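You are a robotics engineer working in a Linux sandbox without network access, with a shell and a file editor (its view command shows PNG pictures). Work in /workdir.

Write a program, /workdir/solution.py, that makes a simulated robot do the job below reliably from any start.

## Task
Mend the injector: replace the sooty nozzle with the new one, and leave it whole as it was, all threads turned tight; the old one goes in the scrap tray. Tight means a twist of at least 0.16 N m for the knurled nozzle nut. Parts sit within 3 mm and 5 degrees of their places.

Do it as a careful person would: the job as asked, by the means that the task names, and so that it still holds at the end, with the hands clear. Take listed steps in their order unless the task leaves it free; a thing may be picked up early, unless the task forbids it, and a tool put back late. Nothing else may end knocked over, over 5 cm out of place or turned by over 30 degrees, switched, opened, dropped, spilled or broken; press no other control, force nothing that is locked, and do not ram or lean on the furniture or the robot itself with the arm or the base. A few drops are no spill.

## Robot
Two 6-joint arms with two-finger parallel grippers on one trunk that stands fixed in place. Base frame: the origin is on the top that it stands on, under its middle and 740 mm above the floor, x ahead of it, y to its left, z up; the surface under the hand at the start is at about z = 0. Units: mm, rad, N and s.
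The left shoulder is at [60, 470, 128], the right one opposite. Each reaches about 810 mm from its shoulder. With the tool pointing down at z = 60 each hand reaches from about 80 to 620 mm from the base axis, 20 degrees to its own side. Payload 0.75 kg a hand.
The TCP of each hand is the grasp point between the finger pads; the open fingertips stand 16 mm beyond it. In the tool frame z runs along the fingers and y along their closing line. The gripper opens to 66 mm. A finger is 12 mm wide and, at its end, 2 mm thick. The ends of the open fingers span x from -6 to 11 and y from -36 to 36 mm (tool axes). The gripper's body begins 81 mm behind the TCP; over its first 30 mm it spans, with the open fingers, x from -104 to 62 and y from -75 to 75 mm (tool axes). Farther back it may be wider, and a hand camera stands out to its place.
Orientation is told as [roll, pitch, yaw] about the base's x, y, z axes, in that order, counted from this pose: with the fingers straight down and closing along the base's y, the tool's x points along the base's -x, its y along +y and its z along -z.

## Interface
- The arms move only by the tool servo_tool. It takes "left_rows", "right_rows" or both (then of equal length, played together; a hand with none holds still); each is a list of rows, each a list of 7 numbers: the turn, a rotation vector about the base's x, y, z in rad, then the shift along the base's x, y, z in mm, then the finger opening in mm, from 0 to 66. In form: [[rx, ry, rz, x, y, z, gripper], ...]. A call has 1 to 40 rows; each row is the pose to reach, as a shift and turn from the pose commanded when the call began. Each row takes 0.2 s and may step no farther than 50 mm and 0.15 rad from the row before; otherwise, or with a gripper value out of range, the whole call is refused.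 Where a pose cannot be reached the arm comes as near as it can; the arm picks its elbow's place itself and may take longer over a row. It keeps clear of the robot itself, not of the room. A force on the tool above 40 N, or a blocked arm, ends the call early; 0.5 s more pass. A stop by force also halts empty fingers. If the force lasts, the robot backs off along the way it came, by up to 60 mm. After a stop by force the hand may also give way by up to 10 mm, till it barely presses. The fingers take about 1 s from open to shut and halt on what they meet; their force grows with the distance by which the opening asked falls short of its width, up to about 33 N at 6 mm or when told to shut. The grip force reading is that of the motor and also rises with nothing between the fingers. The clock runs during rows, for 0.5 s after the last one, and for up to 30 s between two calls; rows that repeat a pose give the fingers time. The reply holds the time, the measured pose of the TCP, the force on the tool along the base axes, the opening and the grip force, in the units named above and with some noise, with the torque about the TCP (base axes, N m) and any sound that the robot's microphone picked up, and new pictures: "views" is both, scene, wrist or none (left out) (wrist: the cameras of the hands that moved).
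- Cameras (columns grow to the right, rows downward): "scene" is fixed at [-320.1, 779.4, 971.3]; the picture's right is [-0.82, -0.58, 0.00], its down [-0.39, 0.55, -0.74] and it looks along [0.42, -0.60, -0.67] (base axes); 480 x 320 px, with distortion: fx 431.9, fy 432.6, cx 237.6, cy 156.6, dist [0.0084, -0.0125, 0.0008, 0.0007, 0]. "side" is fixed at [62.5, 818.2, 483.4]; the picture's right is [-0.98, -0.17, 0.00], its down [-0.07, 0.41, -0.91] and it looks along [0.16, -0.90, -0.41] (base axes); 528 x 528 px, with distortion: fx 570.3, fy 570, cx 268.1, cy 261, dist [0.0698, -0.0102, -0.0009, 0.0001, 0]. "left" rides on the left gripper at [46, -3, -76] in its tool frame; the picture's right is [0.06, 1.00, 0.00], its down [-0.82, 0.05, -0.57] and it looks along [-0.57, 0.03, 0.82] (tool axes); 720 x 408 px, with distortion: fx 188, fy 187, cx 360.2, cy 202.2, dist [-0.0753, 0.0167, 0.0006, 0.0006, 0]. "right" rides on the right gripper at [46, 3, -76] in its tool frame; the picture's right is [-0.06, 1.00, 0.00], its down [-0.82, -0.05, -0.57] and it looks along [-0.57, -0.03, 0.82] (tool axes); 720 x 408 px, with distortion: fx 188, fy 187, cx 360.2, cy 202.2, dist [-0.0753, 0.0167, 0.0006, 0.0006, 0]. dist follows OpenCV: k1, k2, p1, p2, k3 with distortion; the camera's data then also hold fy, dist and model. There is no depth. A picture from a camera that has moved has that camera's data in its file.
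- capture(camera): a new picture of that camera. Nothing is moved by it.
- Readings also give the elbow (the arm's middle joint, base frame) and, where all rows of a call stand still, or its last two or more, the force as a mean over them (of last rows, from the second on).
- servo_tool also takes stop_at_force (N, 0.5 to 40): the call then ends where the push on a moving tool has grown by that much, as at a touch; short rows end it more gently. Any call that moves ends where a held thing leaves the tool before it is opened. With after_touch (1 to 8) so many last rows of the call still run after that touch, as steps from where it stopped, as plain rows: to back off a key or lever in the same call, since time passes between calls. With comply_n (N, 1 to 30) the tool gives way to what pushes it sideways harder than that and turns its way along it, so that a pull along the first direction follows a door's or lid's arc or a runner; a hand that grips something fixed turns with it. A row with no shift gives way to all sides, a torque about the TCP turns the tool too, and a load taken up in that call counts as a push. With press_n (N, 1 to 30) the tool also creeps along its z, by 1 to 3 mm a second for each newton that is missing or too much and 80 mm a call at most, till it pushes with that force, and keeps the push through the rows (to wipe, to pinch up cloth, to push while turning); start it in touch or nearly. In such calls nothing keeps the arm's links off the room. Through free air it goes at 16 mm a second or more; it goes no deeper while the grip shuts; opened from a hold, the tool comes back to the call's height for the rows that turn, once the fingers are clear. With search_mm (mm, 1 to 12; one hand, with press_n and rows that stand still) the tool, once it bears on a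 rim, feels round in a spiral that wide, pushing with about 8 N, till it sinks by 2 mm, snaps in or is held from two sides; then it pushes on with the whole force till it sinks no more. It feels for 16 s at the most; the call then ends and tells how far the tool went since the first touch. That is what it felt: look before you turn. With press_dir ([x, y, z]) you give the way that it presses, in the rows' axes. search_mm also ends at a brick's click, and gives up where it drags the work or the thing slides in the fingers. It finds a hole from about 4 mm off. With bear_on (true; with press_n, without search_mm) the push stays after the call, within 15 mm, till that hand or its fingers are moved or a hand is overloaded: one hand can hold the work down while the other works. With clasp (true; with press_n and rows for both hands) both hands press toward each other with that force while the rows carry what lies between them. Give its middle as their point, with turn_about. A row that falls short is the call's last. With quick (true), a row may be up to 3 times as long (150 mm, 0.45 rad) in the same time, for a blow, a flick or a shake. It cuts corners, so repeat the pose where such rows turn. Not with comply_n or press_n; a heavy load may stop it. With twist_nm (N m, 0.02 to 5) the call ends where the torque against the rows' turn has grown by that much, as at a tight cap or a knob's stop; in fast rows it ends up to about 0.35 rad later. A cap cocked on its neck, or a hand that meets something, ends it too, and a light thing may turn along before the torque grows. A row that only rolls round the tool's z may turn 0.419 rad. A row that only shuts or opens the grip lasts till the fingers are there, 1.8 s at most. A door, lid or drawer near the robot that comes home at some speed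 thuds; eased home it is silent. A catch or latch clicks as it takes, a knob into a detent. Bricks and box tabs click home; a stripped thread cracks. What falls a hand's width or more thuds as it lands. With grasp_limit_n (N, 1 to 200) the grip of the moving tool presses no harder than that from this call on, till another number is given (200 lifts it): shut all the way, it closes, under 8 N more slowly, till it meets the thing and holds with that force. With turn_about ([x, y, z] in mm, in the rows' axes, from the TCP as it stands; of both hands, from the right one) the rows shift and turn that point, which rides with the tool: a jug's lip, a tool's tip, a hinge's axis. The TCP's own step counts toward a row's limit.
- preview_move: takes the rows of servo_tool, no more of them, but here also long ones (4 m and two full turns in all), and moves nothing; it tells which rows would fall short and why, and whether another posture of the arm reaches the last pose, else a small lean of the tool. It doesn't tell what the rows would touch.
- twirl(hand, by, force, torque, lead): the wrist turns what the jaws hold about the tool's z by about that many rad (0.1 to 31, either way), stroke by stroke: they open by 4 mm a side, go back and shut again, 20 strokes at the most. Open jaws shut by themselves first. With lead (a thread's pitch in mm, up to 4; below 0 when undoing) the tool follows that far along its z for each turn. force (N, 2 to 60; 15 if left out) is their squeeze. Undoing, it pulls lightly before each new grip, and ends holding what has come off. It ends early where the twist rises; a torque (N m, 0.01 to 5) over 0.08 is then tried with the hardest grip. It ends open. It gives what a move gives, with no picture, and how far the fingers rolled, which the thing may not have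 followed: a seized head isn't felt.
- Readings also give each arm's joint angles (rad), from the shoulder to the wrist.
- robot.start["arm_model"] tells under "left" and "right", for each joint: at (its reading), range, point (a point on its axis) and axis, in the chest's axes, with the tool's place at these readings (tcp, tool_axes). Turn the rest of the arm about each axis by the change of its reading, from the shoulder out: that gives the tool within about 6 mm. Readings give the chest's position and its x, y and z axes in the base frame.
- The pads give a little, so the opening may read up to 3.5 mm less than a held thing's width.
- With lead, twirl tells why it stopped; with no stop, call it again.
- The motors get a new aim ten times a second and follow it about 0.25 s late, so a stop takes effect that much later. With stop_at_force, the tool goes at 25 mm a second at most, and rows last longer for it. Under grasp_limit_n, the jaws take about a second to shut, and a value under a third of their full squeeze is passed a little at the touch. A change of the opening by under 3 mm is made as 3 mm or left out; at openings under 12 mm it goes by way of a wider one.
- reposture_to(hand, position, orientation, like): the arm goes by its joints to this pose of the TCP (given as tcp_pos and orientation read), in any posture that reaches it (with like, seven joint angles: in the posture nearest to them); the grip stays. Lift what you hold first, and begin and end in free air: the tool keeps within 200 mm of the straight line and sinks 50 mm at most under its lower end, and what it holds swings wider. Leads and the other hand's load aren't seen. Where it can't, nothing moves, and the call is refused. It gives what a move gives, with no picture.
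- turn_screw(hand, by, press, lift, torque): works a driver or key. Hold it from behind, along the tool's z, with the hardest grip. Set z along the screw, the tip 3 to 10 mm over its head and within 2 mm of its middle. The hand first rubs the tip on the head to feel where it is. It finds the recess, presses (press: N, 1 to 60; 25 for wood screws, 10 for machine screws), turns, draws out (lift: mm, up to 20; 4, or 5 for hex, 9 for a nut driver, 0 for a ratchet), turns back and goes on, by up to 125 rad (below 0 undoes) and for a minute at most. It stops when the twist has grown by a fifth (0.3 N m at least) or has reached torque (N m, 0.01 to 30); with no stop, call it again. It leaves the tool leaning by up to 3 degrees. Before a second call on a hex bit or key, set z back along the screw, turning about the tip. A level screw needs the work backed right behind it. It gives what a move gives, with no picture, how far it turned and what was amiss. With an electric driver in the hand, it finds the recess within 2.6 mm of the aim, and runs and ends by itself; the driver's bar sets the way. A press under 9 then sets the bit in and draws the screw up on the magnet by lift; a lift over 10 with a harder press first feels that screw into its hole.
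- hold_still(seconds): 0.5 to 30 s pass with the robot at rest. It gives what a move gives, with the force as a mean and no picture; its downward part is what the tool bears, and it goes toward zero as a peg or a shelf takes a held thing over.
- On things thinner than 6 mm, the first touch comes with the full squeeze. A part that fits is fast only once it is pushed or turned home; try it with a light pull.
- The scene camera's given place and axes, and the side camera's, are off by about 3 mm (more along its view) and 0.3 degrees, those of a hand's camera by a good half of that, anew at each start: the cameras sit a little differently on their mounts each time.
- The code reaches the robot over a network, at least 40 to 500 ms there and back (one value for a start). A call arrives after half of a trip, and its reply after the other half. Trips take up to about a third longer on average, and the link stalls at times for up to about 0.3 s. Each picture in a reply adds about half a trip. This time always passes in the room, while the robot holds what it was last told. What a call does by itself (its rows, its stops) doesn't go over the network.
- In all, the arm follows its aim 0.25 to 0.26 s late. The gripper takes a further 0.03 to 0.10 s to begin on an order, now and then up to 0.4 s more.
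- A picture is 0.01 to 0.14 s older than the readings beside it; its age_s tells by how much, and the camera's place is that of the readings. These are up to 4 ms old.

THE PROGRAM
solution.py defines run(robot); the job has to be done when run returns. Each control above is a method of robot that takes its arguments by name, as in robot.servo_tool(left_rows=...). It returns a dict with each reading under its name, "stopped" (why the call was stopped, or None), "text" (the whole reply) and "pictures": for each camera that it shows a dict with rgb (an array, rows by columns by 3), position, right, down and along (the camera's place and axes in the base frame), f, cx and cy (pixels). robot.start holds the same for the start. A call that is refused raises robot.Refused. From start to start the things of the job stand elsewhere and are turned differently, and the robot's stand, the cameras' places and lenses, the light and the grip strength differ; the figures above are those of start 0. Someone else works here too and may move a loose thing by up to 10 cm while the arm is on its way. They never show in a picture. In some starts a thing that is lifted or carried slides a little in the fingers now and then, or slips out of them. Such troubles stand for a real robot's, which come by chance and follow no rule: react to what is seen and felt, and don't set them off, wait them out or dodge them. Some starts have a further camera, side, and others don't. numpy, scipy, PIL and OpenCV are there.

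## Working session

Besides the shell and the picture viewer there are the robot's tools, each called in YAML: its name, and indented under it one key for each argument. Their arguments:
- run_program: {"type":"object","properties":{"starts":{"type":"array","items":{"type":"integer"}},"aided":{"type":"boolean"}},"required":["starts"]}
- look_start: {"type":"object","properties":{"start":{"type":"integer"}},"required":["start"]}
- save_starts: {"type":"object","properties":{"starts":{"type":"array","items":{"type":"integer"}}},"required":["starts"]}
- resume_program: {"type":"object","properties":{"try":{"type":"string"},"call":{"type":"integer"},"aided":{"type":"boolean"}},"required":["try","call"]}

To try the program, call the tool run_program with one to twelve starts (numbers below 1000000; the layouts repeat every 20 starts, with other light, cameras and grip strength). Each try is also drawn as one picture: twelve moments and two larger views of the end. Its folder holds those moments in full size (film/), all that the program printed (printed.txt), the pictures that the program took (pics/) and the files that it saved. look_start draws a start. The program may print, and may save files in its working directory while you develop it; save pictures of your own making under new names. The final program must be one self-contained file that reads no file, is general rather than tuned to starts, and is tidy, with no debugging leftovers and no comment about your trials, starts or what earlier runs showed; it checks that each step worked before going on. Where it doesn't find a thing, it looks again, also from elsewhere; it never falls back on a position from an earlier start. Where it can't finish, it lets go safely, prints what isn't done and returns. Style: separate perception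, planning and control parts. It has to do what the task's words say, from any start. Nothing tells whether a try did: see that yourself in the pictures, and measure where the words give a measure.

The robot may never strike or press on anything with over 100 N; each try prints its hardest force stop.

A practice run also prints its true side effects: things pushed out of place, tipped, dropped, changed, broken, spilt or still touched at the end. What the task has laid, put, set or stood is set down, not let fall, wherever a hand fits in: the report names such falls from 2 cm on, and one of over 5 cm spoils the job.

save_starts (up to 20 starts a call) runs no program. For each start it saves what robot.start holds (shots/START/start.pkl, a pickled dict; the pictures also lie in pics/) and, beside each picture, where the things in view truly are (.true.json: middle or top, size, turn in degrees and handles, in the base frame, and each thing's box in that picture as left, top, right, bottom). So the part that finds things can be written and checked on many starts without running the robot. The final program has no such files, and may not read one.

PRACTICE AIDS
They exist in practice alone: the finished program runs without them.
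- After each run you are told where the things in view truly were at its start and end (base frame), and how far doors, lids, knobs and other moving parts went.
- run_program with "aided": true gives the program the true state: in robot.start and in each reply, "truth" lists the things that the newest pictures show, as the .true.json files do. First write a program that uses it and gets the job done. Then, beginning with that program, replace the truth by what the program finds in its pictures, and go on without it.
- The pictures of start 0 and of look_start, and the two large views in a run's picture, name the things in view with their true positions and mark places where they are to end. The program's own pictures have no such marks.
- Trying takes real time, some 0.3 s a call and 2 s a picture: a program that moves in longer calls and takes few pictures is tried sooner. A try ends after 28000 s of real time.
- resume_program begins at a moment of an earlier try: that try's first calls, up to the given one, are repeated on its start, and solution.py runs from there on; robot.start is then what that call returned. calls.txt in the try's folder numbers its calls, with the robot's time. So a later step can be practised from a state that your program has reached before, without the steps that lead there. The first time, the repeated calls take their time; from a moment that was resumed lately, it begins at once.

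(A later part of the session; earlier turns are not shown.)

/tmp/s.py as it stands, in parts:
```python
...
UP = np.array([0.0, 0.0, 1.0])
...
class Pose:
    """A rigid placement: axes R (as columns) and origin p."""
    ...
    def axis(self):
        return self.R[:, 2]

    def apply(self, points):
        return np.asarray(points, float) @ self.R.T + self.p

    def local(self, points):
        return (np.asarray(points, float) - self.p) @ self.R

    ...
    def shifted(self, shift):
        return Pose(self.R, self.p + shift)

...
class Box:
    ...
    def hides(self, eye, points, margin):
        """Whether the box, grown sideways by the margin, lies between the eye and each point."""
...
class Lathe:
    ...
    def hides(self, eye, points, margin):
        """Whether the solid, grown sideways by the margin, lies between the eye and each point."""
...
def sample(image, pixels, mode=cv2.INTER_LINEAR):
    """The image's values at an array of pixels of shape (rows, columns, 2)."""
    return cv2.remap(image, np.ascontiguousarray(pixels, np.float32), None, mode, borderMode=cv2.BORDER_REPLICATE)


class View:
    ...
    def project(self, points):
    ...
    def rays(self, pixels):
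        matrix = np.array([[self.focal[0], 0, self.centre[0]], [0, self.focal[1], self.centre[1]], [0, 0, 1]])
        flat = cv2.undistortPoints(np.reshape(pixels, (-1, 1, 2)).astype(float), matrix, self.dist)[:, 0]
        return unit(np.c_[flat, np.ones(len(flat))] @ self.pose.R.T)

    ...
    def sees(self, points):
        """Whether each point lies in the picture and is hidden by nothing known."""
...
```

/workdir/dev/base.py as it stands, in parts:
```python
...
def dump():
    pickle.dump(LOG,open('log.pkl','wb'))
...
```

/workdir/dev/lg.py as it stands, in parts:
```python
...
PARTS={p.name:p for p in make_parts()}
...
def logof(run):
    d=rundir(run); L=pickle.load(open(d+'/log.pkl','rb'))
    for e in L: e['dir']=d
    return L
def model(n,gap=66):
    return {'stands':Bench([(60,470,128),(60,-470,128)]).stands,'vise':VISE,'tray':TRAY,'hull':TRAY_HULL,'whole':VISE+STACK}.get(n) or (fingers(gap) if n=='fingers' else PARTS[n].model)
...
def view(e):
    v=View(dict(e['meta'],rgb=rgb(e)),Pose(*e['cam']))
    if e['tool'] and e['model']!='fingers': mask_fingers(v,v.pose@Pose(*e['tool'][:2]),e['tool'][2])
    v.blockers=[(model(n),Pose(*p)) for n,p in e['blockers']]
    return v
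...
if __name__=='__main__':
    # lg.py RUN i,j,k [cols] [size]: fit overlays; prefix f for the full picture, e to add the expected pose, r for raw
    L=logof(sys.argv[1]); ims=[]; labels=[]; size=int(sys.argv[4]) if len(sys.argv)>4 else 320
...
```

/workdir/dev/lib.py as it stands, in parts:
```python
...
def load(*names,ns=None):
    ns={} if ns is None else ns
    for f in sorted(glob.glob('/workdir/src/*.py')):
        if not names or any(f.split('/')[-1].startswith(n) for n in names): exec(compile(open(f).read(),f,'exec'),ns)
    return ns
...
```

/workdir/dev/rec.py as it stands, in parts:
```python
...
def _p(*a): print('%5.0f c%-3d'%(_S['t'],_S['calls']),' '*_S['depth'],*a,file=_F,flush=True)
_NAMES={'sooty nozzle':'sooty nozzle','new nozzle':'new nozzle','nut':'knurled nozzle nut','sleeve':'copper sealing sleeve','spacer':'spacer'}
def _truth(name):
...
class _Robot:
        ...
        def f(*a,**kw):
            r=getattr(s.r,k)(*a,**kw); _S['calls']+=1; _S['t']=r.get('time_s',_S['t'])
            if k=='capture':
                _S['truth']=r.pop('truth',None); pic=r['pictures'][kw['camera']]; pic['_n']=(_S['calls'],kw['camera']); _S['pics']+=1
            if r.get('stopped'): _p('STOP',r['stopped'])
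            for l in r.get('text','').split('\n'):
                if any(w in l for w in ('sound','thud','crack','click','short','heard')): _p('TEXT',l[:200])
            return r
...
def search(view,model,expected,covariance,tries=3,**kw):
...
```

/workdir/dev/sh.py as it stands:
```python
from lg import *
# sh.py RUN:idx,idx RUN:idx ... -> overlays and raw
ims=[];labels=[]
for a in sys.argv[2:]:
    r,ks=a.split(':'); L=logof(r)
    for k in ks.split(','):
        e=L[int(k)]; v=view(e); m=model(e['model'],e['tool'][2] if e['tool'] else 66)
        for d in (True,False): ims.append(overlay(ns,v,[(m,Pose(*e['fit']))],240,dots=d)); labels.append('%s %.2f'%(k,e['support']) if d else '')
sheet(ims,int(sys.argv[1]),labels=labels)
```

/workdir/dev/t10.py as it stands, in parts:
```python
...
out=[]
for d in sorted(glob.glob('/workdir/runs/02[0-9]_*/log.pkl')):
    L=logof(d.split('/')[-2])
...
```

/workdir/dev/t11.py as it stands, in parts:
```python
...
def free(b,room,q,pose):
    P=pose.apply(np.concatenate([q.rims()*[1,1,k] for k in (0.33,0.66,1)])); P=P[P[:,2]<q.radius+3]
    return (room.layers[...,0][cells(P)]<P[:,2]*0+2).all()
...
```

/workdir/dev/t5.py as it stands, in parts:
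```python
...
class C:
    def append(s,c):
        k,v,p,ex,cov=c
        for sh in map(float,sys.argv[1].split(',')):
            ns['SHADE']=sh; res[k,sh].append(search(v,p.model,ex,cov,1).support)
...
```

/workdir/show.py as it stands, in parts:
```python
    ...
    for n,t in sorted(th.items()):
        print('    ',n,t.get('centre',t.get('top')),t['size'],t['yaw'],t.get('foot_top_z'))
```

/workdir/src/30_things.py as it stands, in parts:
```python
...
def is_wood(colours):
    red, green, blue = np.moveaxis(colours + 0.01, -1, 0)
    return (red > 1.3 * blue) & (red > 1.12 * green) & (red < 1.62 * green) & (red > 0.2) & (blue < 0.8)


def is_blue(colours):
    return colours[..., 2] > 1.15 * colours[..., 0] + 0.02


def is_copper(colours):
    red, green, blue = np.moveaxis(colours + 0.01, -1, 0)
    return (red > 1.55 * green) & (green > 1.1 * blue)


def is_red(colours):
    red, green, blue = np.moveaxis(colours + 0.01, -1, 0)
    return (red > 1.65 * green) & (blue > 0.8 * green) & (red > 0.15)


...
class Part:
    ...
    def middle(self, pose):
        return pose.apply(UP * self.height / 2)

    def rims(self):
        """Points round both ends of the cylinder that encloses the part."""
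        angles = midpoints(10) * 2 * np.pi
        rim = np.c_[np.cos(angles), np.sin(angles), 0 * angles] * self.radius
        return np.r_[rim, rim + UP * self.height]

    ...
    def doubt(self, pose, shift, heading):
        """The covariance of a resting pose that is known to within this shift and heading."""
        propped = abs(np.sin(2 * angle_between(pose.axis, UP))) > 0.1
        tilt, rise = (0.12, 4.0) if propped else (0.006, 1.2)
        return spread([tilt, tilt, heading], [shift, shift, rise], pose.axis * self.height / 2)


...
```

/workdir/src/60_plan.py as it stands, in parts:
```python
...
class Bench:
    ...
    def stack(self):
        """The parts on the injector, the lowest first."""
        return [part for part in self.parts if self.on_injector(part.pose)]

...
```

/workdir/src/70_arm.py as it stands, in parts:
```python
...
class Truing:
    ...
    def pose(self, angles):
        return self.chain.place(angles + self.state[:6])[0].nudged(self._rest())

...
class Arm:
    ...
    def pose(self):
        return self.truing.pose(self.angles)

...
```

```bash
cd /workdir/dev; python3 sh.py 6 028_start67:1141,1426,1702,2001,2316,2879,4122,3812 028_start65:785,813,1102,1395,1423,1681 028_start66:515 028_start64:1893,2179,2456; cd ..; grep -E "spot new|identify new|!!" runs/028_start67/trace.txt | sed 's/  */ /g' | cut -c1-150 | sed -n 3,22p
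```

```text
 292 c155 !! travel Mishap('the sooty nozzle is not in the fingers')
 405 c216 #880 spot new nozzle sup 0.56 n 141 d [ 0.5 0.1 -0.4] [-0. -0.1 0. ] foot [169.2 -57.2 -0.7] err [-0.3 -1.6 -0.7] tilt 0.1/0
 408 c218 #882 spot new nozzle sup 0.66 n 145 d [ 0.1 0.1 -0.5] [-0.1 -0. -0. ] foot [169.2 -57.1 -1.2] err [-0.2 -1.4 -1.2] tilt 0.1/0
 415 c224 #884 spot new nozzle sup 0.65 n 147 d [ 0.3 -0.1 -0.3] [ 0. -0.1 0. ] foot [169.5 -57.1 -1.5] err [ 0. -1.5 -1.5] tilt 0.1/0
 428 c230 !! travel Mishap('the new nozzle is not in the fingers')
 464 c246 #1141 identify new nozzle sup 0.69 n 125 d [ 1. 0.1 -0.2] [0. 0. 0.9] foot [296.5 106.4 17.3] err [ 20. 198.2 -51.7] tilt 90.0/0
 512 c255 #1146 spot new nozzle sup 0.50 n 116 d [-0.8 0.1 -3.1] [ 0. 0.1 -0.4] foot [295.6 106.5 14.2] err [ 19.2 198.5 -54.8] tilt 89.9/0
 515 c257 #1148 spot new nozzle sup 0.40 n 81 d [ 0.2 -0. -0.8] [0. 0. 0.6] foot [295.8 106.5 13.5] err [ 19.3 198.2 -55.5] tilt 90.0/0
 520 c262 #1150 spot new nozzle sup 0.44 n 57 d [-0.1 0.1 -0.3] [ 0. 0. -0.6] foot [295.7 106.6 13.2] err [ 19.3 198.6 -55.8] tilt 90.0/0
 550 c279 #1160 spot new nozzle sup 0.41 n 139 d [ 0.3 1. -0.7] [-0.1 0.1 0. ] foot [364.9 -40.5 -0.7] err [113.5 41.2 -42.7] tilt 0.2/0
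 563 c284 #1162 spot new nozzle sup 0.43 n 141 d [ 0.2 0.1 -0.2] [ 0. -0.1 -0. ] foot [365.2 -40.3 -0.9] err [113.7 41.3 -42.9] tilt 0.1/0
 566 c286 #1164 spot new nozzle sup 0.43 n 145 d [ 0.4 -0. -0.1] [ 0. -0.1 0. ] foot [365.6 -40.4 -1. ] err [114.1 41.3 -43. ] tilt 0.1/0
 575 c294 #1166 spot new nozzle sup 0.43 n 147 d [ 0.2 0. -0.1] [-0. -0.1 -0. ] foot [365.7 -40.4 -1.1] err [114.2 41.3 -43.1] tilt 0.1/0
 608 c317 #1178 spot new nozzle sup 0.29 n 137 d [-0.9 -0.1 -0.4] [ 0.1 -0. -0. ] foot [273.2 -94. 93.6] err [ 21.8 -12.4 51.6] tilt 0.1/0
 608 c317 !! place Mishap('the new nozzle is not in its place')
 646 c332 #1426 identify new nozzle sup 0.82 n 129 d [ 0.1 -0.2 -0.6] [ 0. -0. 0.] foot [371. 96.5 7.8] err [126.3 204.3 -61.2] tilt 90.0/0
 671 c341 #1431 spot new nozzle sup 0.82 n 129 d [-1. 0.7 -0.4] [-0. 0. -0.3] foot [370.1 97.2 7.3] err [125.4 205. -61.7] tilt 90.0/0
 674 c343 #1433 spot new nozzle sup 0.82 n 125 d [0.2 0.3 0.1] [-0. 0. 0.1] foot [370.3 97.5 7.4] err [125.6 205.3 -61.6] tilt 90.0/0
 685 c353 #1435 spot new nozzle sup 0.85 n 125 d [ 0.1 -0.3 -0.1] [-0. 0. 0.1] foot [370.3 97.2 7.3] err [125.6 205. -61.7] tilt 90.0/0
 721 c373 #1445 spot new nozzle sup 0.74 n 179 d [ 0.4 -0.7 -1.2] [-0. 0.1 -0. ] foot [364.5 -42.9 -1.2] err [113.1 38.8 -43.2] tilt 0.1/0
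```

View /workdir/v/a.png

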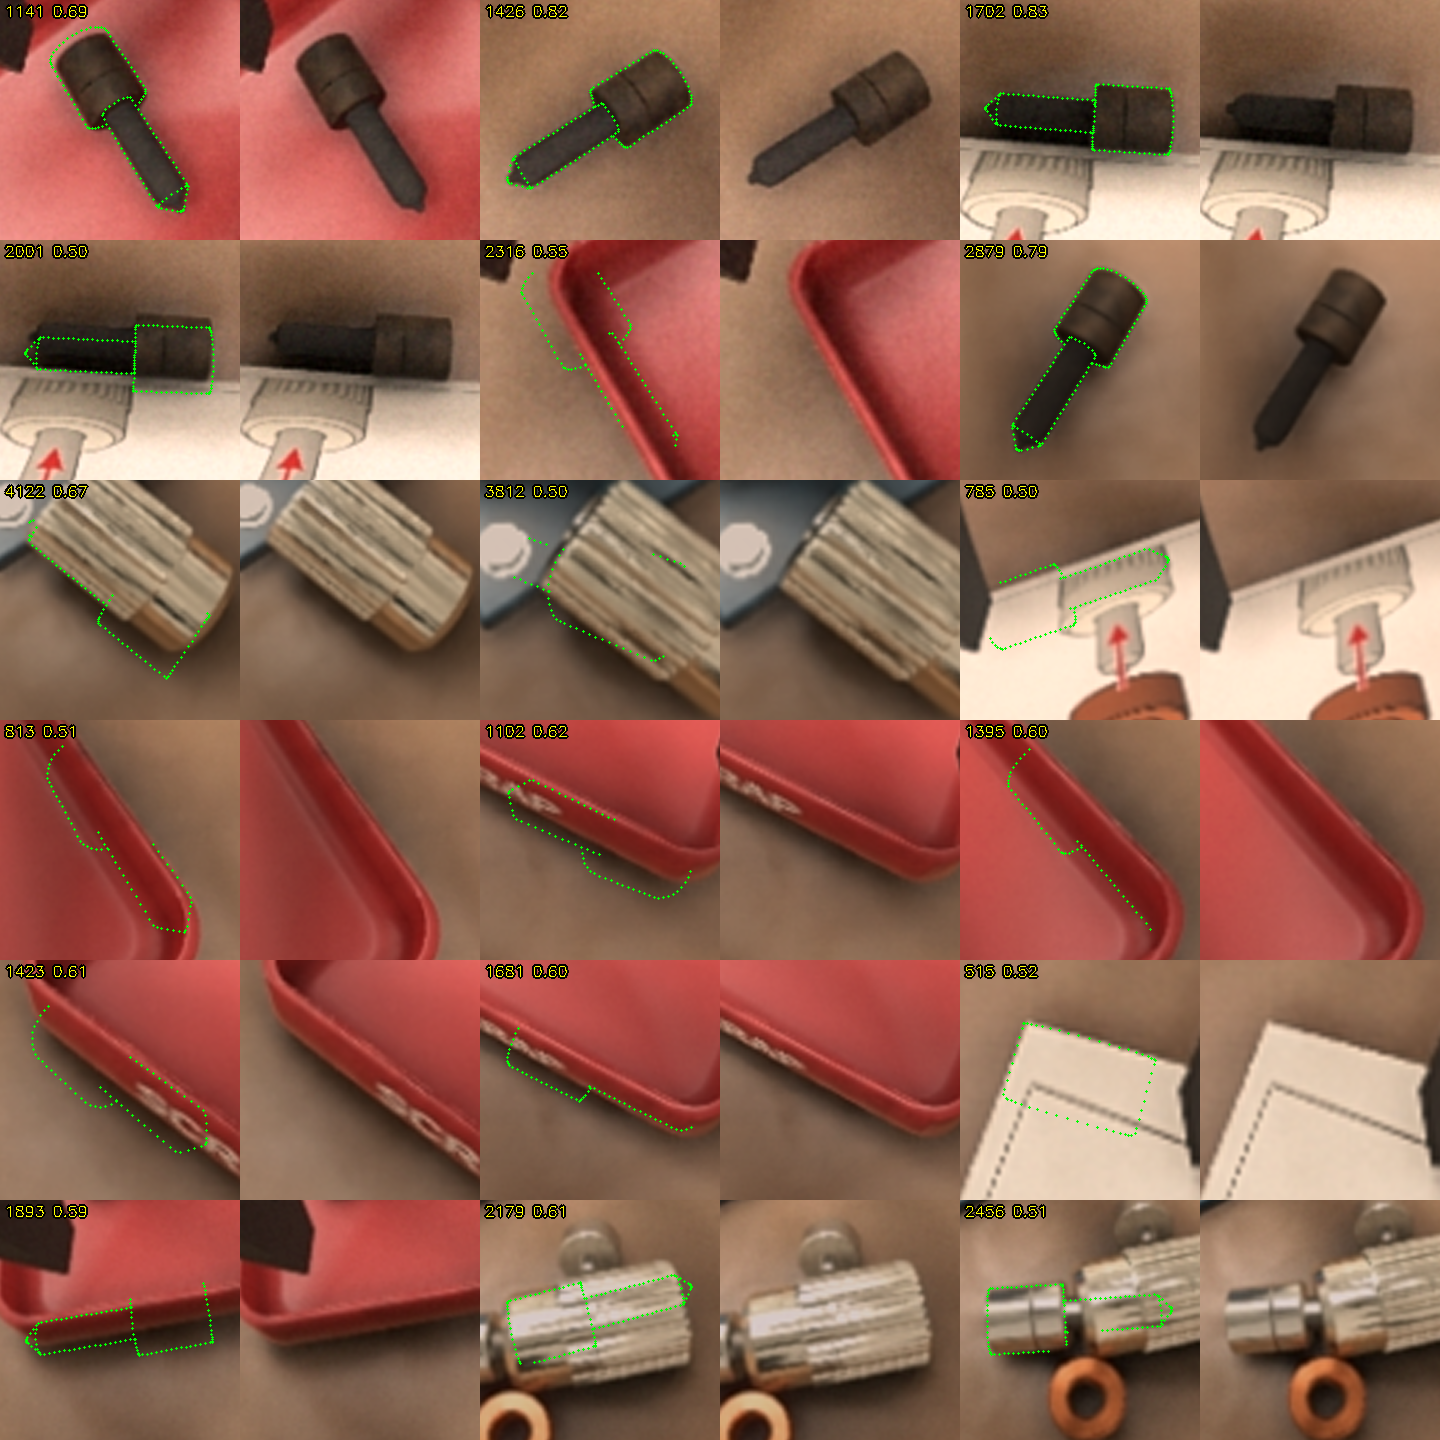

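```bash
cd /workdir/dev; cat > t13.py <<'E'
# silhouette colour statistics for true and false candidates
from lg import *
def sil(v,part,pose):
    u=v.project(pose.apply(part.rims())); lo,hi=u.min(0).astype(int)-1,u.max(0).astype(int)+2
    lo=np.maximum(lo,0); hi=np.minimum(hi,v.free.shape[::-1])
    if (hi<=lo).any(): return None
    px=np.stack(np.meshgrid(np.arange(lo[0],hi[0]),np.arange(lo[1],hi[1])),-1).reshape(-1,2)
    d=np.linalg.norm(part.middle(pose)-v.pose.p); rays=v.rays(px)
    inside=part.model.hides(pose.local(v.pose.p),pose.local(v.pose.p+rays*(d+60)),-0.5)
    seen=v.sees(v.pose.p+rays*(d-part.radius))
    c=v.image[px[:,1],px[:,0]]
    return c[inside&seen],(inside&seen).sum()/max(inside.sum(),1)
NAMES={'sooty nozzle':'sooty nozzle','new nozzle':'new nozzle','nut':'knurled nozzle nut','sleeve':'copper sealing sleeve','spacer':'nozzle spacer'}
out=[]
for d in sorted(glob.glob('/workdir/runs/02[0-9]_*/log.pkl')):
    L=logof(d.split('/')[-2]); last={}
    for i,e in enumerate(L):
        if e['who'] in('identify','spot','recover') and e['truth'] is not None and e['support']>0.38:
            q=PARTS[e['model']]; t=[x for x in e['truth'] if x['name']==NAMES[e['model']]]; P=Pose(*e['fit'])
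            true=bool(t) and np.linalg.norm(q.middle(P)-t[0]['centre'])<25
            if e['who']=='spot' and true and i-last.get(q.name,-99)<8: continue
            last[q.name]=i
            v=view(e); r=sil(v,q,P)
            if r is None or len(r[0])<5: continue
            c,vis=r; b=c.mean(-1)
            out.append((q.name,true,e['who'][0],'on' if P.p[2]>60 else 'up' if abs(P.axis[2])>.9 else 'L',e['support'],vis,np.percentile(b,25),np.median(b),np.percentile(b,75),is_red(c).mean(),is_blue(c).mean(),is_copper(c).mean(),is_wood(c).mean(),d.split('/')[-2][2:].replace('_start',':'),i))
pickle.dump(out,open('/tmp/t13.pkl','wb'))
E
python3 t13.py; cat > /tmp/p.py <<'E'
import pickle,numpy as np
np.set_printoptions(precision=2,suppress=True,linewidth=200)
out=pickle.load(open('/tmp/t13.pkl','rb'))
print('sup vis b25 b50 b75 red blue copper wood')
for n in ('sooty nozzle','new nozzle','nut','sleeve','spacer'):
    for k in ('on','up','L'):
        s=np.array([x[4:13] for x in out if x[0]==n and x[1] and x[3]==k])
        if len(s): print(n,k,len(s),'\n  min',s.min(0),'\n  p5 ',np.percentile(s,5,axis=0),'\n  p95',np.percentile(s,95,axis=0),'\n  max',s.max(0))
    for x in out:
        if x[0]==n and not x[1] and x[2]!='s' and x[4]>0.43: print('   F',x[2],x[3],np.array(x[4:13]),x[13:])
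E
python3 /tmp/p.py
```

```text
sup vis b25 b50 b75 red blue copper wood
sooty nozzle on 25 
  min [0.61 1.   0.08 0.11 0.15 0.   0.   0.   0.25] 
  p5  [0.63 1.   0.09 0.12 0.16 0.   0.   0.   0.26] 
  p95 [0.92 1.   0.23 0.24 0.26 0.   0.   0.   0.86] 
  max [0.93 1.   0.23 0.24 0.27 0.   0.   0.02 0.88]
sooty nozzle up 17 
  min [0.72 1.   0.07 0.09 0.13 0.04 0.   0.22 0.02] 
  p5  [0.75 1.   0.07 0.1  0.14 0.06 0.   0.23 0.05] 
  p95 [0.96 1.   0.16 0.19 0.21 0.17 0.   0.31 0.65] 
  max [0.97 1.   0.17 0.21 0.23 0.18 0.   0.37 0.65]
sooty nozzle L 20 
  min [0.41 0.89 0.09 0.11 0.14 0.   0.   0.   0.19] 
  p5  [0.46 0.91 0.09 0.12 0.15 0.   0.   0.   0.26] 
  p95 [0.93 1.   0.19 0.23 0.26 0.07 0.   0.28 0.9 ] 
  max [0.96 1.   0.2  0.39 0.52 0.08 0.   0.36 0.95]
   F i L [0.5  0.91 0.61 0.71 0.79 0.   0.   0.   0.57] ('8:65', 785)
   F i L [0.51 1.   0.23 0.25 0.31 0.87 0.   0.72 0.13] ('8:65', 813)
   F i L [0.62 1.   0.22 0.24 0.26 0.39 0.   0.6  0.29] ('8:65', 1102)
   F i L [0.6  0.88 0.22 0.25 0.32 0.87 0.   0.65 0.13] ('8:65', 1395)
   F i L [0.61 1.   0.24 0.27 0.32 0.38 0.   0.59 0.35] ('8:65', 1423)
   F i L [0.6  0.67 0.23 0.26 0.37 0.58 0.   0.57 0.23] ('8:65', 1681)
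new nozzle on 25 
  min [0.5  1.   0.27 0.37 0.52 0.   0.   0.   0.22] 
  p5  [0.52 1.   0.27 0.39 0.55 0.   0.   0.   0.28] 
  p95 [0.74 1.   0.4  0.52 0.68 0.   0.06 0.   0.53] 
  max [0.76 1.   0.41 0.53 0.69 0.   0.09 0.   0.56]
new nozzle up 55 
  min [0.41 1.   0.18 0.24 0.36 0.   0.   0.   0.32] 
  p5  [0.5  1.   0.22 0.28 0.39 0.   0.   0.   0.55] 
  p95 [0.73 1.   0.38 0.48 0.64 0.   0.   0.01 0.98] 
  max [0.79 1.   0.61 0.76 0.94 0.   0.   0.04 0.99]
new nozzle L 18 
  min [0.4  1.   0.22 0.32 0.47 0.   0.   0.   0.12] 
  p5  [0.41 1.   0.24 0.32 0.47 0.   0.   0.   0.21] 
  p95 [0.76 1.   0.53 0.69 0.91 0.   0.16 0.05 0.93] 
  max [0.77 1.   0.59 0.74 0.95 0.   0.39 0.08 1.  ]
   F i L [0.6  1.   0.59 0.81 1.07 0.   0.   0.   0.27] ('3:60', 1499)
   F i L [0.46 0.42 0.12 0.15 0.18 0.09 0.   0.05 0.29] ('3:63', 1099)
   F i L [0.59 1.   0.15 0.17 0.2  0.23 0.   0.65 0.14] ('8:64', 1893)
   F i L [0.61 1.   0.56 0.65 0.75 0.   0.   0.   0.44] ('8:64', 2179)
   F i L [0.63 1.   0.44 0.52 0.58 0.   0.   0.01 0.81] ('8:64', 3032)
   F i L [0.62 1.   0.45 0.54 0.59 0.   0.   0.01 0.8 ] ('8:64', 3309)
   F i L [0.69 1.   0.18 0.21 0.23 0.09 0.   0.18 0.65] ('8:67', 1141)
   F i L [0.82 1.   0.18 0.21 0.23 0.   0.   0.01 0.71] ('8:67', 1426)
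   F i L [0.83 1.   0.11 0.14 0.18 0.   0.   0.   0.45] ('8:67', 1702)
   F i L [0.5  1.   0.09 0.13 0.19 0.   0.   0.03 0.35] ('8:67', 2001)
   F i L [0.44 1.   0.19 0.21 0.33 0.54 0.   0.77 0.13] ('8:67', 2029)
   F i L [0.52 1.   0.09 0.14 0.19 0.   0.   0.02 0.35] ('8:67', 2288)
   F i L [0.55 0.59 0.21 0.32 0.4  0.67 0.   0.35 0.29] ('8:67', 2316)
   F i L [0.57 1.   0.1  0.14 0.2  0.   0.   0.   0.37] ('8:67', 2575)
   F i L [0.79 1.   0.12 0.14 0.2  0.   0.   0.   0.44] ('8:67', 2879)
   F i L [0.44 1.   0.35 0.58 0.69 0.   0.08 0.   0.32] ('8:67', 2891)
   F i L [0.8  1.   0.11 0.13 0.2  0.   0.   0.01 0.44] ('8:67', 3151)
   F i L [0.78 1.   0.11 0.14 0.19 0.   0.   0.01 0.45] ('8:67', 3450)
   F i L [0.5  0.46 0.39 0.46 0.62 0.   0.   0.   0.58] ('8:67', 3812)
   F i L [0.79 1.   0.11 0.13 0.19 0.   0.   0.01 0.43] ('8:67', 4082)
   F i L [0.67 0.51 0.2  0.3  0.47 0.   0.   0.   0.97] ('8:67', 4122)
   F i L [0.8  1.   0.11 0.13 0.19 0.   0.   0.01 0.44] ('8:67', 4392)
   F i L [0.64 0.92 0.25 0.37 0.5  0.   0.   0.   0.97] ('8:67', 4404)
   F i L [0.79 1.   0.11 0.13 0.19 0.   0.   0.   0.45] ('8:67', 4674)
   F i L [0.6  0.99 0.44 0.54 0.63 0.   0.   0.   0.68] ('8:67', 4686)
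   F i L [0.77 1.   0.11 0.13 0.19 0.   0.   0.   0.44] ('8:67', 4958)
   F i L [0.61 0.89 0.5  0.56 0.64 0.   0.   0.   0.51] ('8:67', 4970)
   F i L [0.79 1.   0.11 0.13 0.19 0.   0.   0.   0.45] ('8:67', 5240)
   F i L [0.62 0.97 0.45 0.55 0.64 0.   0.   0.   0.75] ('8:67', 5252)
nut on 68 
  min [0.55 0.43 0.21 0.31 0.46 0.   0.   0.   0.17] 
  p5  [0.6  0.46 0.25 0.36 0.48 0.   0.   0.   0.21] 
  p95 [0.77 0.73 0.37 0.6  0.83 0.   0.07 0.   0.56] 
  max [0.81 0.75 0.39 0.62 0.91 0.01 0.09 0.01 0.58]
nut up 42 
  min [0.47 1.   0.18 0.23 0.32 0.   0.   0.   0.51] 
  p5  [0.64 1.   0.2  0.26 0.34 0.   0.   0.   0.55] 
  p95 [0.77 1.   0.34 0.48 0.59 0.   0.   0.02 0.95] 
  max [0.78 1.   0.38 0.59 0.82 0.   0.   0.02 0.98]
nut L 11 
  min [0.48 1.   0.42 0.51 0.57 0.   0.   0.   0.3 ] 
  p5  [0.49 1.   0.42 0.52 0.59 0.   0.   0.   0.33] 
  p95 [0.75 1.   0.68 0.83 1.01 0.   0.   0.   0.83] 
  max [0.77 1.   0.7  0.86 1.05 0.   0.   0.   0.86]
   F i up [0.67 1.   0.29 0.44 0.53 0.   0.   0.   0.86] ('3:63', 572)
   F r on [0.46 0.73 0.18 0.26 0.34 0.   0.12 0.   0.4 ] ('8:64', 1297)
   F i L [0.46 1.   0.4  0.42 0.43 1.   0.   0.06 0.  ] ('8:64', 1608)
sleeve on 50 
  min [0.59 0.59 0.15 0.22 0.28 0.   0.   0.37 0.03] 
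  p5  [0.61 0.6  0.2  0.23 0.31 0.   0.   0.4  0.05] 
  p95 [0.82 0.66 0.37 0.61 0.87 0.   0.   0.97 0.39] 
  max [0.84 0.69 0.49 0.64 0.9  0.   0.   1.   0.41]
sleeve up 42 
  min [0.48 1.   0.09 0.14 0.17 0.   0.   0.44 0.  ] 
  p5  [0.5  1.   0.1  0.17 0.21 0.   0.   0.6  0.  ] 
  p95 [0.83 1.   0.25 0.52 0.9  0.01 0.   0.96 0.33] 
  max [0.87 1.   0.28 0.68 1.03 0.04 0.   1.   0.39]
sleeve L 3 
  min [0.68 1.   0.18 0.23 0.35 0.   0.   0.91 0.  ] 
  p5  [0.69 1.   0.18 0.24 0.36 0.   0.   0.91 0.01] 
  p95 [0.77 1.   0.3  0.36 0.54 0.   0.   0.99 0.12] 
  max [0.78 1.   0.32 0.37 0.55 0.   0.   1.   0.12]
   F i L [0.52 1.   0.55 0.69 0.72 0.   0.   0.   0.  ] ('7:125', 460)
   F i L [0.6  1.   0.53 0.61 0.65 0.   0.   0.   0.  ] ('7:125', 651)
   F i L [0.52 1.   0.79 0.8  0.81 0.   0.   0.   0.05] ('8:66', 515)
spacer on 45 
  min [0.7  1.   0.35 0.37 0.4  0.   0.   0.   0.03] 
  p5  [0.73 1.   0.36 0.39 0.41 0.   0.   0.   0.08] 
  p95 [0.88 1.   0.82 0.9  0.92 0.   0.   0.   0.24] 
  max [0.89 1.   0.86 0.93 0.96 0.   0.   0.   0.37]
```

```bash
cd /workdir/dev; cat > t13.py <<'E'
# silhouette colour statistics for true and false candidates
from lg import *
def sil(v,part,pose):
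    rim=v.project(pose.apply(part.rims())); lo,hi=rim.min(0)-8,rim.max(0)+8
    px=np.stack(np.meshgrid(*(np.arange(a,b) for a,b in zip(lo,hi))),-1).reshape(-1,2)
    rays=v.rays(px); depth=np.linalg.norm(part.middle(pose)-v.pose.p)
    eye,far=pose.local(v.pose.p),pose.local(v.pose.p+2*depth*rays)
    inside,near=(part.model.hides(eye,far,m) for m in (-0.5,2))
    seen=v.sees(v.pose.p+rays*(depth-part.radius))
    c=sample(v.image,px[None])[0] if len(px)<32000 else None
    return c,inside,near,seen
NAMES={'sooty nozzle':'sooty nozzle','new nozzle':'new nozzle','nut':'knurled nozzle nut','sleeve':'copper sealing sleeve','spacer':'nozzle spacer'}
out=[]
for d in sorted(glob.glob('/workdir/runs/02[0-9]_*/log.pkl')):
    L=logof(d.split('/')[-2]); last={}
    for i,e in enumerate(L):
        if e['who'] in('identify','spot','recover') and e['truth'] is not None and e['support']>0.38:
            q=PARTS[e['model']]; t=[x for x in e['truth'] if x['name']==NAMES[e['model']]]; P=Pose(*e['fit'])
            true=bool(t) and np.linalg.norm(q.middle(P)-t[0]['centre'])<25
            if e['who']=='spot' and true and i-last.get(q.name,-99)<8: continue
            last[q.name]=i
            v=view(e); c,inside,near,seen=sil(v,q,P)
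            if c is None or (inside&seen).sum()<5: continue
            a=c[~near&v.sees(v.pose.p+v.rays(np.zeros((1,2))+v.centre)*50)] ; a=c[~near&seen]; c=c[inside&seen]
            shade=np.clip(np.median(a[:,0])/0.75,0.45,1.1) if len(a) else 1
            b=c.mean(-1)/shade; col=is_red(c)|is_copper(c)
            out.append((q.name,true,e['who'][0],'on' if P.p[2]>60 else 'up' if abs(P.axis[2])>.9 else 'L',e['support'],(inside&seen).sum()/inside.sum(),shade,np.median(b),np.percentile(b,75),((b<0.38)&~is_red(c)).mean(),((b>0.38)&~col).mean(),is_copper(c).mean(),(is_wood(a)|is_red(a)|is_blue(a)).mean(),d.split('/')[-2][2:].replace('_start',':'),i))
pickle.dump(out,open('/tmp/t13.pkl','wb'))
E
python3 t13.py; sed -i "s/sup vis b25.*wood/sup vis shade b50 b75 dark steel copper backdrop/; s/and x\[2\]!='s' and/and (x[2]!='s' or x[3]=='on') and/" /tmp/p.py; python3 /tmp/p.py
```

```text
sup vis shade b50 b75 dark steel copper backdrop
sooty nozzle on 25 
  min [0.61 1.   0.52 0.11 0.16 0.14 0.   0.   0.55] 
  p5  [0.63 1.   0.58 0.12 0.17 0.43 0.   0.   0.59] 
  p95 [0.92 1.   0.96 0.39 0.42 1.   0.57 0.   0.74] 
  max [0.93 1.   1.   0.42 0.46 1.   0.86 0.01 0.79]
sooty nozzle up 17 
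  min [0.72 1.   0.78 0.1  0.14 0.81 0.   0.22 0.89] 
  p5  [0.75 1.   0.83 0.11 0.15 0.82 0.   0.22 0.91] 
  p95 [0.96 1.   1.01 0.19 0.21 0.95 0.   0.32 1.  ] 
  max [0.97 1.   1.04 0.2  0.22 0.96 0.   0.38 1.  ]
sooty nozzle L 20 
  min [0.41 0.89 0.45 0.15 0.18 0.29 0.   0.   0.7 ] 
  p5  [0.46 0.91 0.45 0.18 0.2  0.76 0.   0.   0.79] 
  p95 [0.93 1.   0.93 0.29 0.37 1.   0.24 0.29 1.  ] 
  max [0.96 1.   0.97 0.65 0.82 1.   0.71 0.35 1.  ]
   F i L [0.5  0.91 1.06 0.66 0.75 0.02 0.98 0.   0.58] ('8:65', 785)
   F i L [0.51 1.   0.76 0.34 0.41 0.   0.13 0.74 1.  ] ('8:65', 813)
   F i L [0.62 1.   0.73 0.32 0.36 0.54 0.04 0.6  0.99] ('8:65', 1102)
   F i L [0.6  0.88 0.82 0.31 0.4  0.05 0.08 0.66 1.  ] ('8:65', 1395)
   F i L [0.61 1.   0.79 0.35 0.41 0.45 0.12 0.59 0.98] ('8:65', 1423)
   F i L [0.6  0.67 0.68 0.39 0.55 0.31 0.07 0.56 1.  ] ('8:65', 1681)
new nozzle on 25 
  min [0.5  1.   0.59 0.46 0.64 0.   0.64 0.   0.5 ] 
  p5  [0.52 1.   0.62 0.47 0.68 0.   0.65 0.   0.54] 
  p95 [0.74 1.   0.84 0.82 1.07 0.35 1.   0.   0.71] 
  max [0.76 1.   0.85 0.87 1.1  0.36 1.   0.   0.76]
new nozzle up 55 
  min [0.41 1.   0.64 0.33 0.44 0.   0.4  0.   0.87] 
  p5  [0.5  1.   0.68 0.37 0.48 0.   0.48 0.   0.93] 
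  p95 [0.73 1.   0.92 0.65 0.83 0.52 1.   0.01 1.  ] 
  max [0.79 1.   1.1  0.67 0.92 0.6  1.   0.04 1.  ]
new nozzle L 18 
  min [0.4  1.   0.53 0.48 0.69 0.   0.7  0.   0.62] 
  p5  [0.41 1.   0.6  0.52 0.72 0.   0.71 0.   0.69] 
  p95 [0.76 1.   0.89 0.92 1.16 0.27 1.   0.05 1.  ] 
  max [0.77 1.   0.9  1.15 1.39 0.3  1.   0.08 1.  ]
   F i L [0.6  1.   0.78 1.04 1.37 0.   1.   0.   0.9 ] ('3:60', 1499)
   F i L [0.46 0.42 0.71 0.21 0.26 0.9  0.01 0.05 0.95] ('3:63', 1099)
   F i L [0.59 1.   0.69 0.25 0.3  0.75 0.   0.65 0.96] ('8:64', 1893)
   F i L [0.61 1.   0.68 0.96 1.08 0.01 0.99 0.   0.89] ('8:64', 2179)
   F i L [0.63 1.   0.59 0.89 0.97 0.   0.99 0.01 0.84] ('8:64', 3032)
   F i L [0.62 1.   0.57 0.94 1.03 0.   0.99 0.01 0.85] ('8:64', 3309)
   F i L [0.69 1.   1.07 0.19 0.22 0.88 0.03 0.19 0.99] ('8:67', 1141)
   F i L [0.82 1.   0.82 0.26 0.28 1.   0.   0.01 1.  ] ('8:67', 1426)
   F i L [0.83 1.   0.63 0.22 0.28 0.99 0.01 0.   0.79] ('8:67', 1702)
   F i L [0.5  1.   0.64 0.21 0.3  0.87 0.13 0.01 0.84] ('8:67', 2001)
   F i L [0.44 1.   0.66 0.32 0.49 0.46 0.   0.79 0.93] ('8:67', 2029)
   F i L [0.52 1.   0.66 0.21 0.3  0.86 0.14 0.01 0.81] ('8:67', 2288)
   F i L [0.55 0.59 0.9  0.36 0.45 0.02 0.28 0.34 0.99] ('8:67', 2316)
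   F i L [0.57 1.   0.73 0.2  0.27 0.9  0.1  0.   0.79] ('8:67', 2575)
   F i L [0.79 1.   0.69 0.2  0.29 0.97 0.03 0.   1.  ] ('8:67', 2879)
   F i L [0.44 1.   0.51 1.15 1.34 0.01 0.99 0.   0.73] ('8:67', 2891)
   F i L [0.8  1.   0.69 0.2  0.29 0.96 0.04 0.01 1.  ] ('8:67', 3151)
   F i L [0.78 1.   0.69 0.2  0.28 0.97 0.03 0.   1.  ] ('8:67', 3450)
   F i L [0.5  0.47 0.6  0.76 1.   0.06 0.94 0.   0.57] ('8:67', 3812)
   F i L [0.79 1.   0.68 0.2  0.28 0.95 0.05 0.   1.  ] ('8:67', 4082)
   F i L [0.67 0.5  0.65 0.46 0.72 0.37 0.63 0.   0.84] ('8:67', 4122)
   F i L [0.8  1.   0.68 0.2  0.29 0.96 0.04 0.   1.  ] ('8:67', 4392)
   F i L [0.64 0.92 0.68 0.55 0.72 0.27 0.73 0.   0.87] ('8:67', 4404)
   F i L [0.79 1.   0.68 0.2  0.28 0.96 0.04 0.   1.  ] ('8:67', 4674)
   F i L [0.6  0.99 0.71 0.76 0.89 0.01 0.99 0.   0.81] ('8:67', 4686)
   F i L [0.77 1.   0.68 0.2  0.28 0.98 0.02 0.   1.  ] ('8:67', 4958)
   F i L [0.61 0.89 0.6  0.94 1.07 0.01 0.99 0.   0.91] ('8:67', 4970)
   F i L [0.79 1.   0.68 0.2  0.28 0.97 0.03 0.   1.  ] ('8:67', 5240)
   F i L [0.62 0.97 0.69 0.8  0.93 0.01 0.99 0.   0.84] ('8:67', 5252)
nut on 68 
  min [0.55 0.44 0.5  0.48 0.61 0.03 0.67 0.   0.4 ] 
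  p5  [0.6  0.46 0.57 0.51 0.66 0.06 0.69 0.   0.44] 
  p95 [0.77 0.72 0.84 0.78 1.09 0.31 0.94 0.   0.75] 
  max [0.81 0.75 0.88 0.81 1.23 0.33 0.97 0.01 0.76]
nut up 42 
  min [0.47 1.   0.65 0.35 0.45 0.11 0.4  0.   0.88] 
  p5  [0.64 1.   0.69 0.35 0.47 0.18 0.44 0.   0.99] 
  p95 [0.77 1.   0.84 0.58 0.72 0.56 0.82 0.01 1.  ] 
  max [0.78 1.   0.9  0.81 1.08 0.6  0.89 0.02 1.  ]
nut L 11 
  min [0.48 1.   0.52 0.85 0.97 0.   0.96 0.   0.78] 
  p5  [0.49 1.   0.53 0.86 0.98 0.   0.96 0.   0.79] 
  p95 [0.75 1.   0.78 1.06 1.25 0.04 1.   0.   1.  ] 
  max [0.77 1.   0.79 1.09 1.27 0.04 1.   0.   1.  ]
   F i up [0.67 1.   0.78 0.57 0.68 0.26 0.74 0.   1.  ] ('3:63', 572)
   F r on [0.46 0.73 0.52 0.51 0.67 0.3  0.7  0.   0.35] ('8:64', 1297)
   F i L [0.46 1.   0.87 0.48 0.5  0.   0.   0.05 0.98] ('8:64', 1608)
sleeve on 50 
  min [0.59 0.59 0.5  0.32 0.41 0.07 0.   0.35 0.18] 
  p5  [0.61 0.61 0.66 0.33 0.44 0.16 0.01 0.4  0.57] 
  p95 [0.82 0.66 0.85 0.74 1.07 0.64 0.6  0.98 0.75] 
  max [0.84 0.69 0.87 0.77 1.13 0.7  0.63 0.99 0.79]
sleeve up 42 
  min [0.48 1.   0.46 0.26 0.34 0.25 0.   0.44 0.87] 
  p5  [0.5  1.   0.47 0.33 0.4  0.27 0.   0.6  0.96] 
  p95 [0.83 1.   0.78 0.81 1.29 0.69 0.4  0.96 1.  ] 
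  max [0.87 1.   0.85 0.99 2.18 0.88 0.53 1.   1.  ]
sleeve L 3 
  min [0.68 1.   0.6  0.37 0.57 0.07 0.   0.91 0.98] 
  p5  [0.69 1.   0.6  0.37 0.57 0.11 0.01 0.91 0.99] 
  p95 [0.77 1.   0.77 0.59 0.87 0.51 0.09 0.99 1.  ] 
  max [0.78 1.   0.78 0.61 0.9  0.51 0.09 1.   1.  ]
   F i L [0.52 1.   0.64 1.06 1.12 0.   1.   0.   0.14] ('7:125', 460)
   F i L [0.6  1.   0.59 1.02 1.09 0.   1.   0.   0.36] ('7:125', 651)
   F i L [0.52 1.   0.86 0.93 0.94 0.   1.   0.   0.58] ('8:66', 515)
spacer on 45 
  min [0.7  1.   0.45 0.75 0.78 0.   0.92 0.   0.22] 
  p5  [0.73 1.   0.45 0.84 0.88 0.   0.93 0.   0.24] 
  p95 [0.88 1.   0.67 1.39 1.48 0.07 1.   0.   0.54] 
  max [0.89 1.   0.67 1.46 1.5  0.08 1.   0.   0.57]
   F s on [0.75 1.   0.45 0.95 1.03 0.   1.   0.   0.51] ('3:60', 1502)
   F s on [0.61 1.   0.56 0.64 0.8  0.17 0.83 0.   0.14] ('8:64', 1896)
   F s on [0.65 1.   0.6  0.53 0.71 0.26 0.74 0.   0.25] ('8:64', 1905)
   F s on [0.57 1.   0.59 0.51 0.7  0.32 0.68 0.   0.21] ('8:64', 2182)
   F s on [0.54 1.   0.6  0.48 0.68 0.34 0.66 0.   0.28] ('8:64', 2459)
   F s on [0.6  1.   0.6  0.52 0.72 0.28 0.72 0.   0.3 ] ('8:64', 2468)
   F s on [0.54 1.   0.6  0.46 0.65 0.38 0.62 0.   0.31] ('8:64', 2477)
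   F s on [0.59 1.   0.59 0.54 0.71 0.25 0.75 0.   0.24] ('8:64', 2758)
   F s on [0.62 1.   0.6  0.59 0.77 0.22 0.78 0.   0.22] ('8:64', 2767)
   F s on [0.59 1.   0.59 0.53 0.72 0.25 0.75 0.   0.21] ('8:64', 3035)
   F s on [0.6  1.   0.59 0.52 0.7  0.25 0.75 0.   0.23] ('8:64', 3312)
   F s on [0.58 1.   0.51 0.62 0.74 0.14 0.86 0.   0.42] ('8:66', 965)
   F s on [0.61 1.   0.52 0.61 0.75 0.14 0.86 0.   0.41] ('8:66', 1176)
   F s on [0.62 1.   0.51 0.52 0.66 0.2  0.8  0.   0.44] ('8:66', 1198)
   F s on [0.63 1.   0.53 0.6  0.75 0.14 0.86 0.   0.41] ('8:66', 1427)
```

```bash
cd /workdir/dev; cat > t14.py <<'E'
# on-injector confirmations from the nominal seat
from lg import *
NAMES={'sooty nozzle':'sooty nozzle','new nozzle':'new nozzle','nut':'knurled nozzle nut','sleeve':'copper sealing sleeve','spacer':'nozzle spacer'}
out={}
for d in sorted(glob.glob('/workdir/runs/02[1-9]_*/log.pkl')):
    L=logof(d.split('/')[-2]); V=None
    for i,e in enumerate(L):
        if e['model']=='vise' and e['who']=='true_on': V=Pose(*e['expected'])
        if V is not None and e['who'] in('spot','recover') and e['truth'] is not None and e['expected'][1][2]>60:
            q=PARTS[e['model']]; t=[x for x in e['truth'] if x['name']==NAMES[e['model']]]
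            z=q.seat if q.name!='nut' else 73 if e['expected'][1][2]<76 else 79
            S=V.shifted(UP*z)
            true=bool(t) and abs(t[0]['foot_top_z'][0]-(78 if q.name=='spacer' else z))<3.5 and t[0]['tilt']<8
            v=view(e); f=search(v,q.model,S,q.doubt(S,0.8,0.03)); m=q.middle(f.pose)-q.middle(S)
            out.setdefault((q.name,true),[]).append((f.support,np.hypot(*m[:2]),m[2],d.split('/')[-2][2:].replace('_start',':'),i,t and t[0]['foot_top_z'][0]))
for (n,true),s in sorted(out.items()):
    a=np.array([x[:3] for x in s])
    if true: print(n,'true',len(s),'min',a.min(0),'p5',np.percentile(a,5,axis=0),'p95',np.percentile(a,95,axis=0),'max',a.max(0),[x[3:] for x in s if x[0]<0.52 or x[1]>1.8])
    else:
        for x in s: print('   F',n,np.array(x[:3]),x[3:])
E
python3 t14.py
```

```text
   F new nozzle [0.2  0.16 0.23] ('3:63', 851, -741.0)
   F new nozzle [ 0.46  1.44 -1.09] ('8:66', 1477, 84.0)
   F new nozzle [ 0.23  0.31 -0.27] ('8:67', 889, 42.0)
   F new nozzle [ 0.28  0.59 -0.63] ('8:67', 1178, 42.0)
   F new nozzle [ 0.24  0.44 -0.43] ('8:67', 1181, 42.0)
   F new nozzle [ 0.28  0.36 -0.05] ('8:67', 1463, 42.0)
   F new nozzle [ 0.24  0.48 -0.4 ] ('8:67', 1466, 42.0)
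new nozzle true 24 min [ 0.3   0.1  -0.73] p5 [ 0.34  0.28 -0.59] p95 [0.74 1.14 0.49] max [0.76 1.21 0.87] [('7:122', 305, 94.0), ('8:64', 1611, 94.0), ('8:64', 1614, 94.0)]
   F nut [0.46 1.09 0.04] ('8:64', 1297, 116.0)
   F nut [0.4  0.78 0.13] ('8:64', 1298, 116.0)
nut true 110 min [ 0.56  0.03 -0.64] p5 [ 0.62  0.12 -0.28] p95 [0.79 0.84 0.63] max [0.82 0.98 0.82] []
sleeve true 26 min [ 0.68  0.1  -1.05] p5 [ 0.7   0.27 -0.98] p95 [0.85 1.06 0.41] max [0.86 1.12 0.46] []
   F sooty nozzle [ 0.3   1.15 -0.01] ('8:65', 525, 8.0)
   F sooty nozzle [ 0.33  1.92 -0.38] ('8:65', 528, 8.0)
   F sooty nozzle [ 0.32  1.58 -0.15] ('8:66', 768, -3.0)
   F sooty nozzle [0.3  1.45 0.09] ('8:66', 771, -3.0)
sooty nozzle true 71 min [ 0.63  0.08 -0.87] p5 [ 0.66  0.11 -0.54] p95 [0.94 0.77 0.32] max [0.95 1.44 0.43] []
   F spacer [0.71 0.49 0.74] ('3:60', 1502, [])
   F spacer [ 0.51  0.64 -0.28] ('8:64', 1896, -7.0)
   F spacer [ 0.46  0.48 -0.45] ('8:64', 1905, -7.0)
   F spacer [ 0.47  0.57 -0.76] ('8:64', 2182, -7.0)
   F spacer [0.48 0.66 0.13] ('8:64', 2459, -7.0)
   F spacer [0.42 0.68 0.02] ('8:64', 2468, -6.0)
   F spacer [0.43 0.66 0.  ] ('8:64', 2477, -6.0)
   F spacer [ 0.43  0.63 -0.2 ] ('8:64', 2758, -6.0)
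   F spacer [ 0.62  2.79 -2.02] ('8:64', 2767, -6.0)
   F spacer [ 0.41  0.53 -0.18] ('8:64', 3035, -6.0)
   F spacer [ 0.46  0.58 -0.3 ] ('8:64', 3312, -6.0)
   F spacer [ 0.56  2.25 -1.66] ('8:66', 965, -8.0)
   F spacer [ 0.63  2.41 -1.89] ('8:66', 1176, -8.0)
   F spacer [0.47 0.47 0.03] ('8:66', 1198, -8.0)
   F spacer [ 0.63  2.6  -1.74] ('8:66', 1427, -8.0)
spacer true 43 min [ 0.71  0.08 -0.72] p5 [ 0.72  0.11 -0.55] p95 [0.88 0.7  0.72] max [0.88 0.82 0.94] []
```

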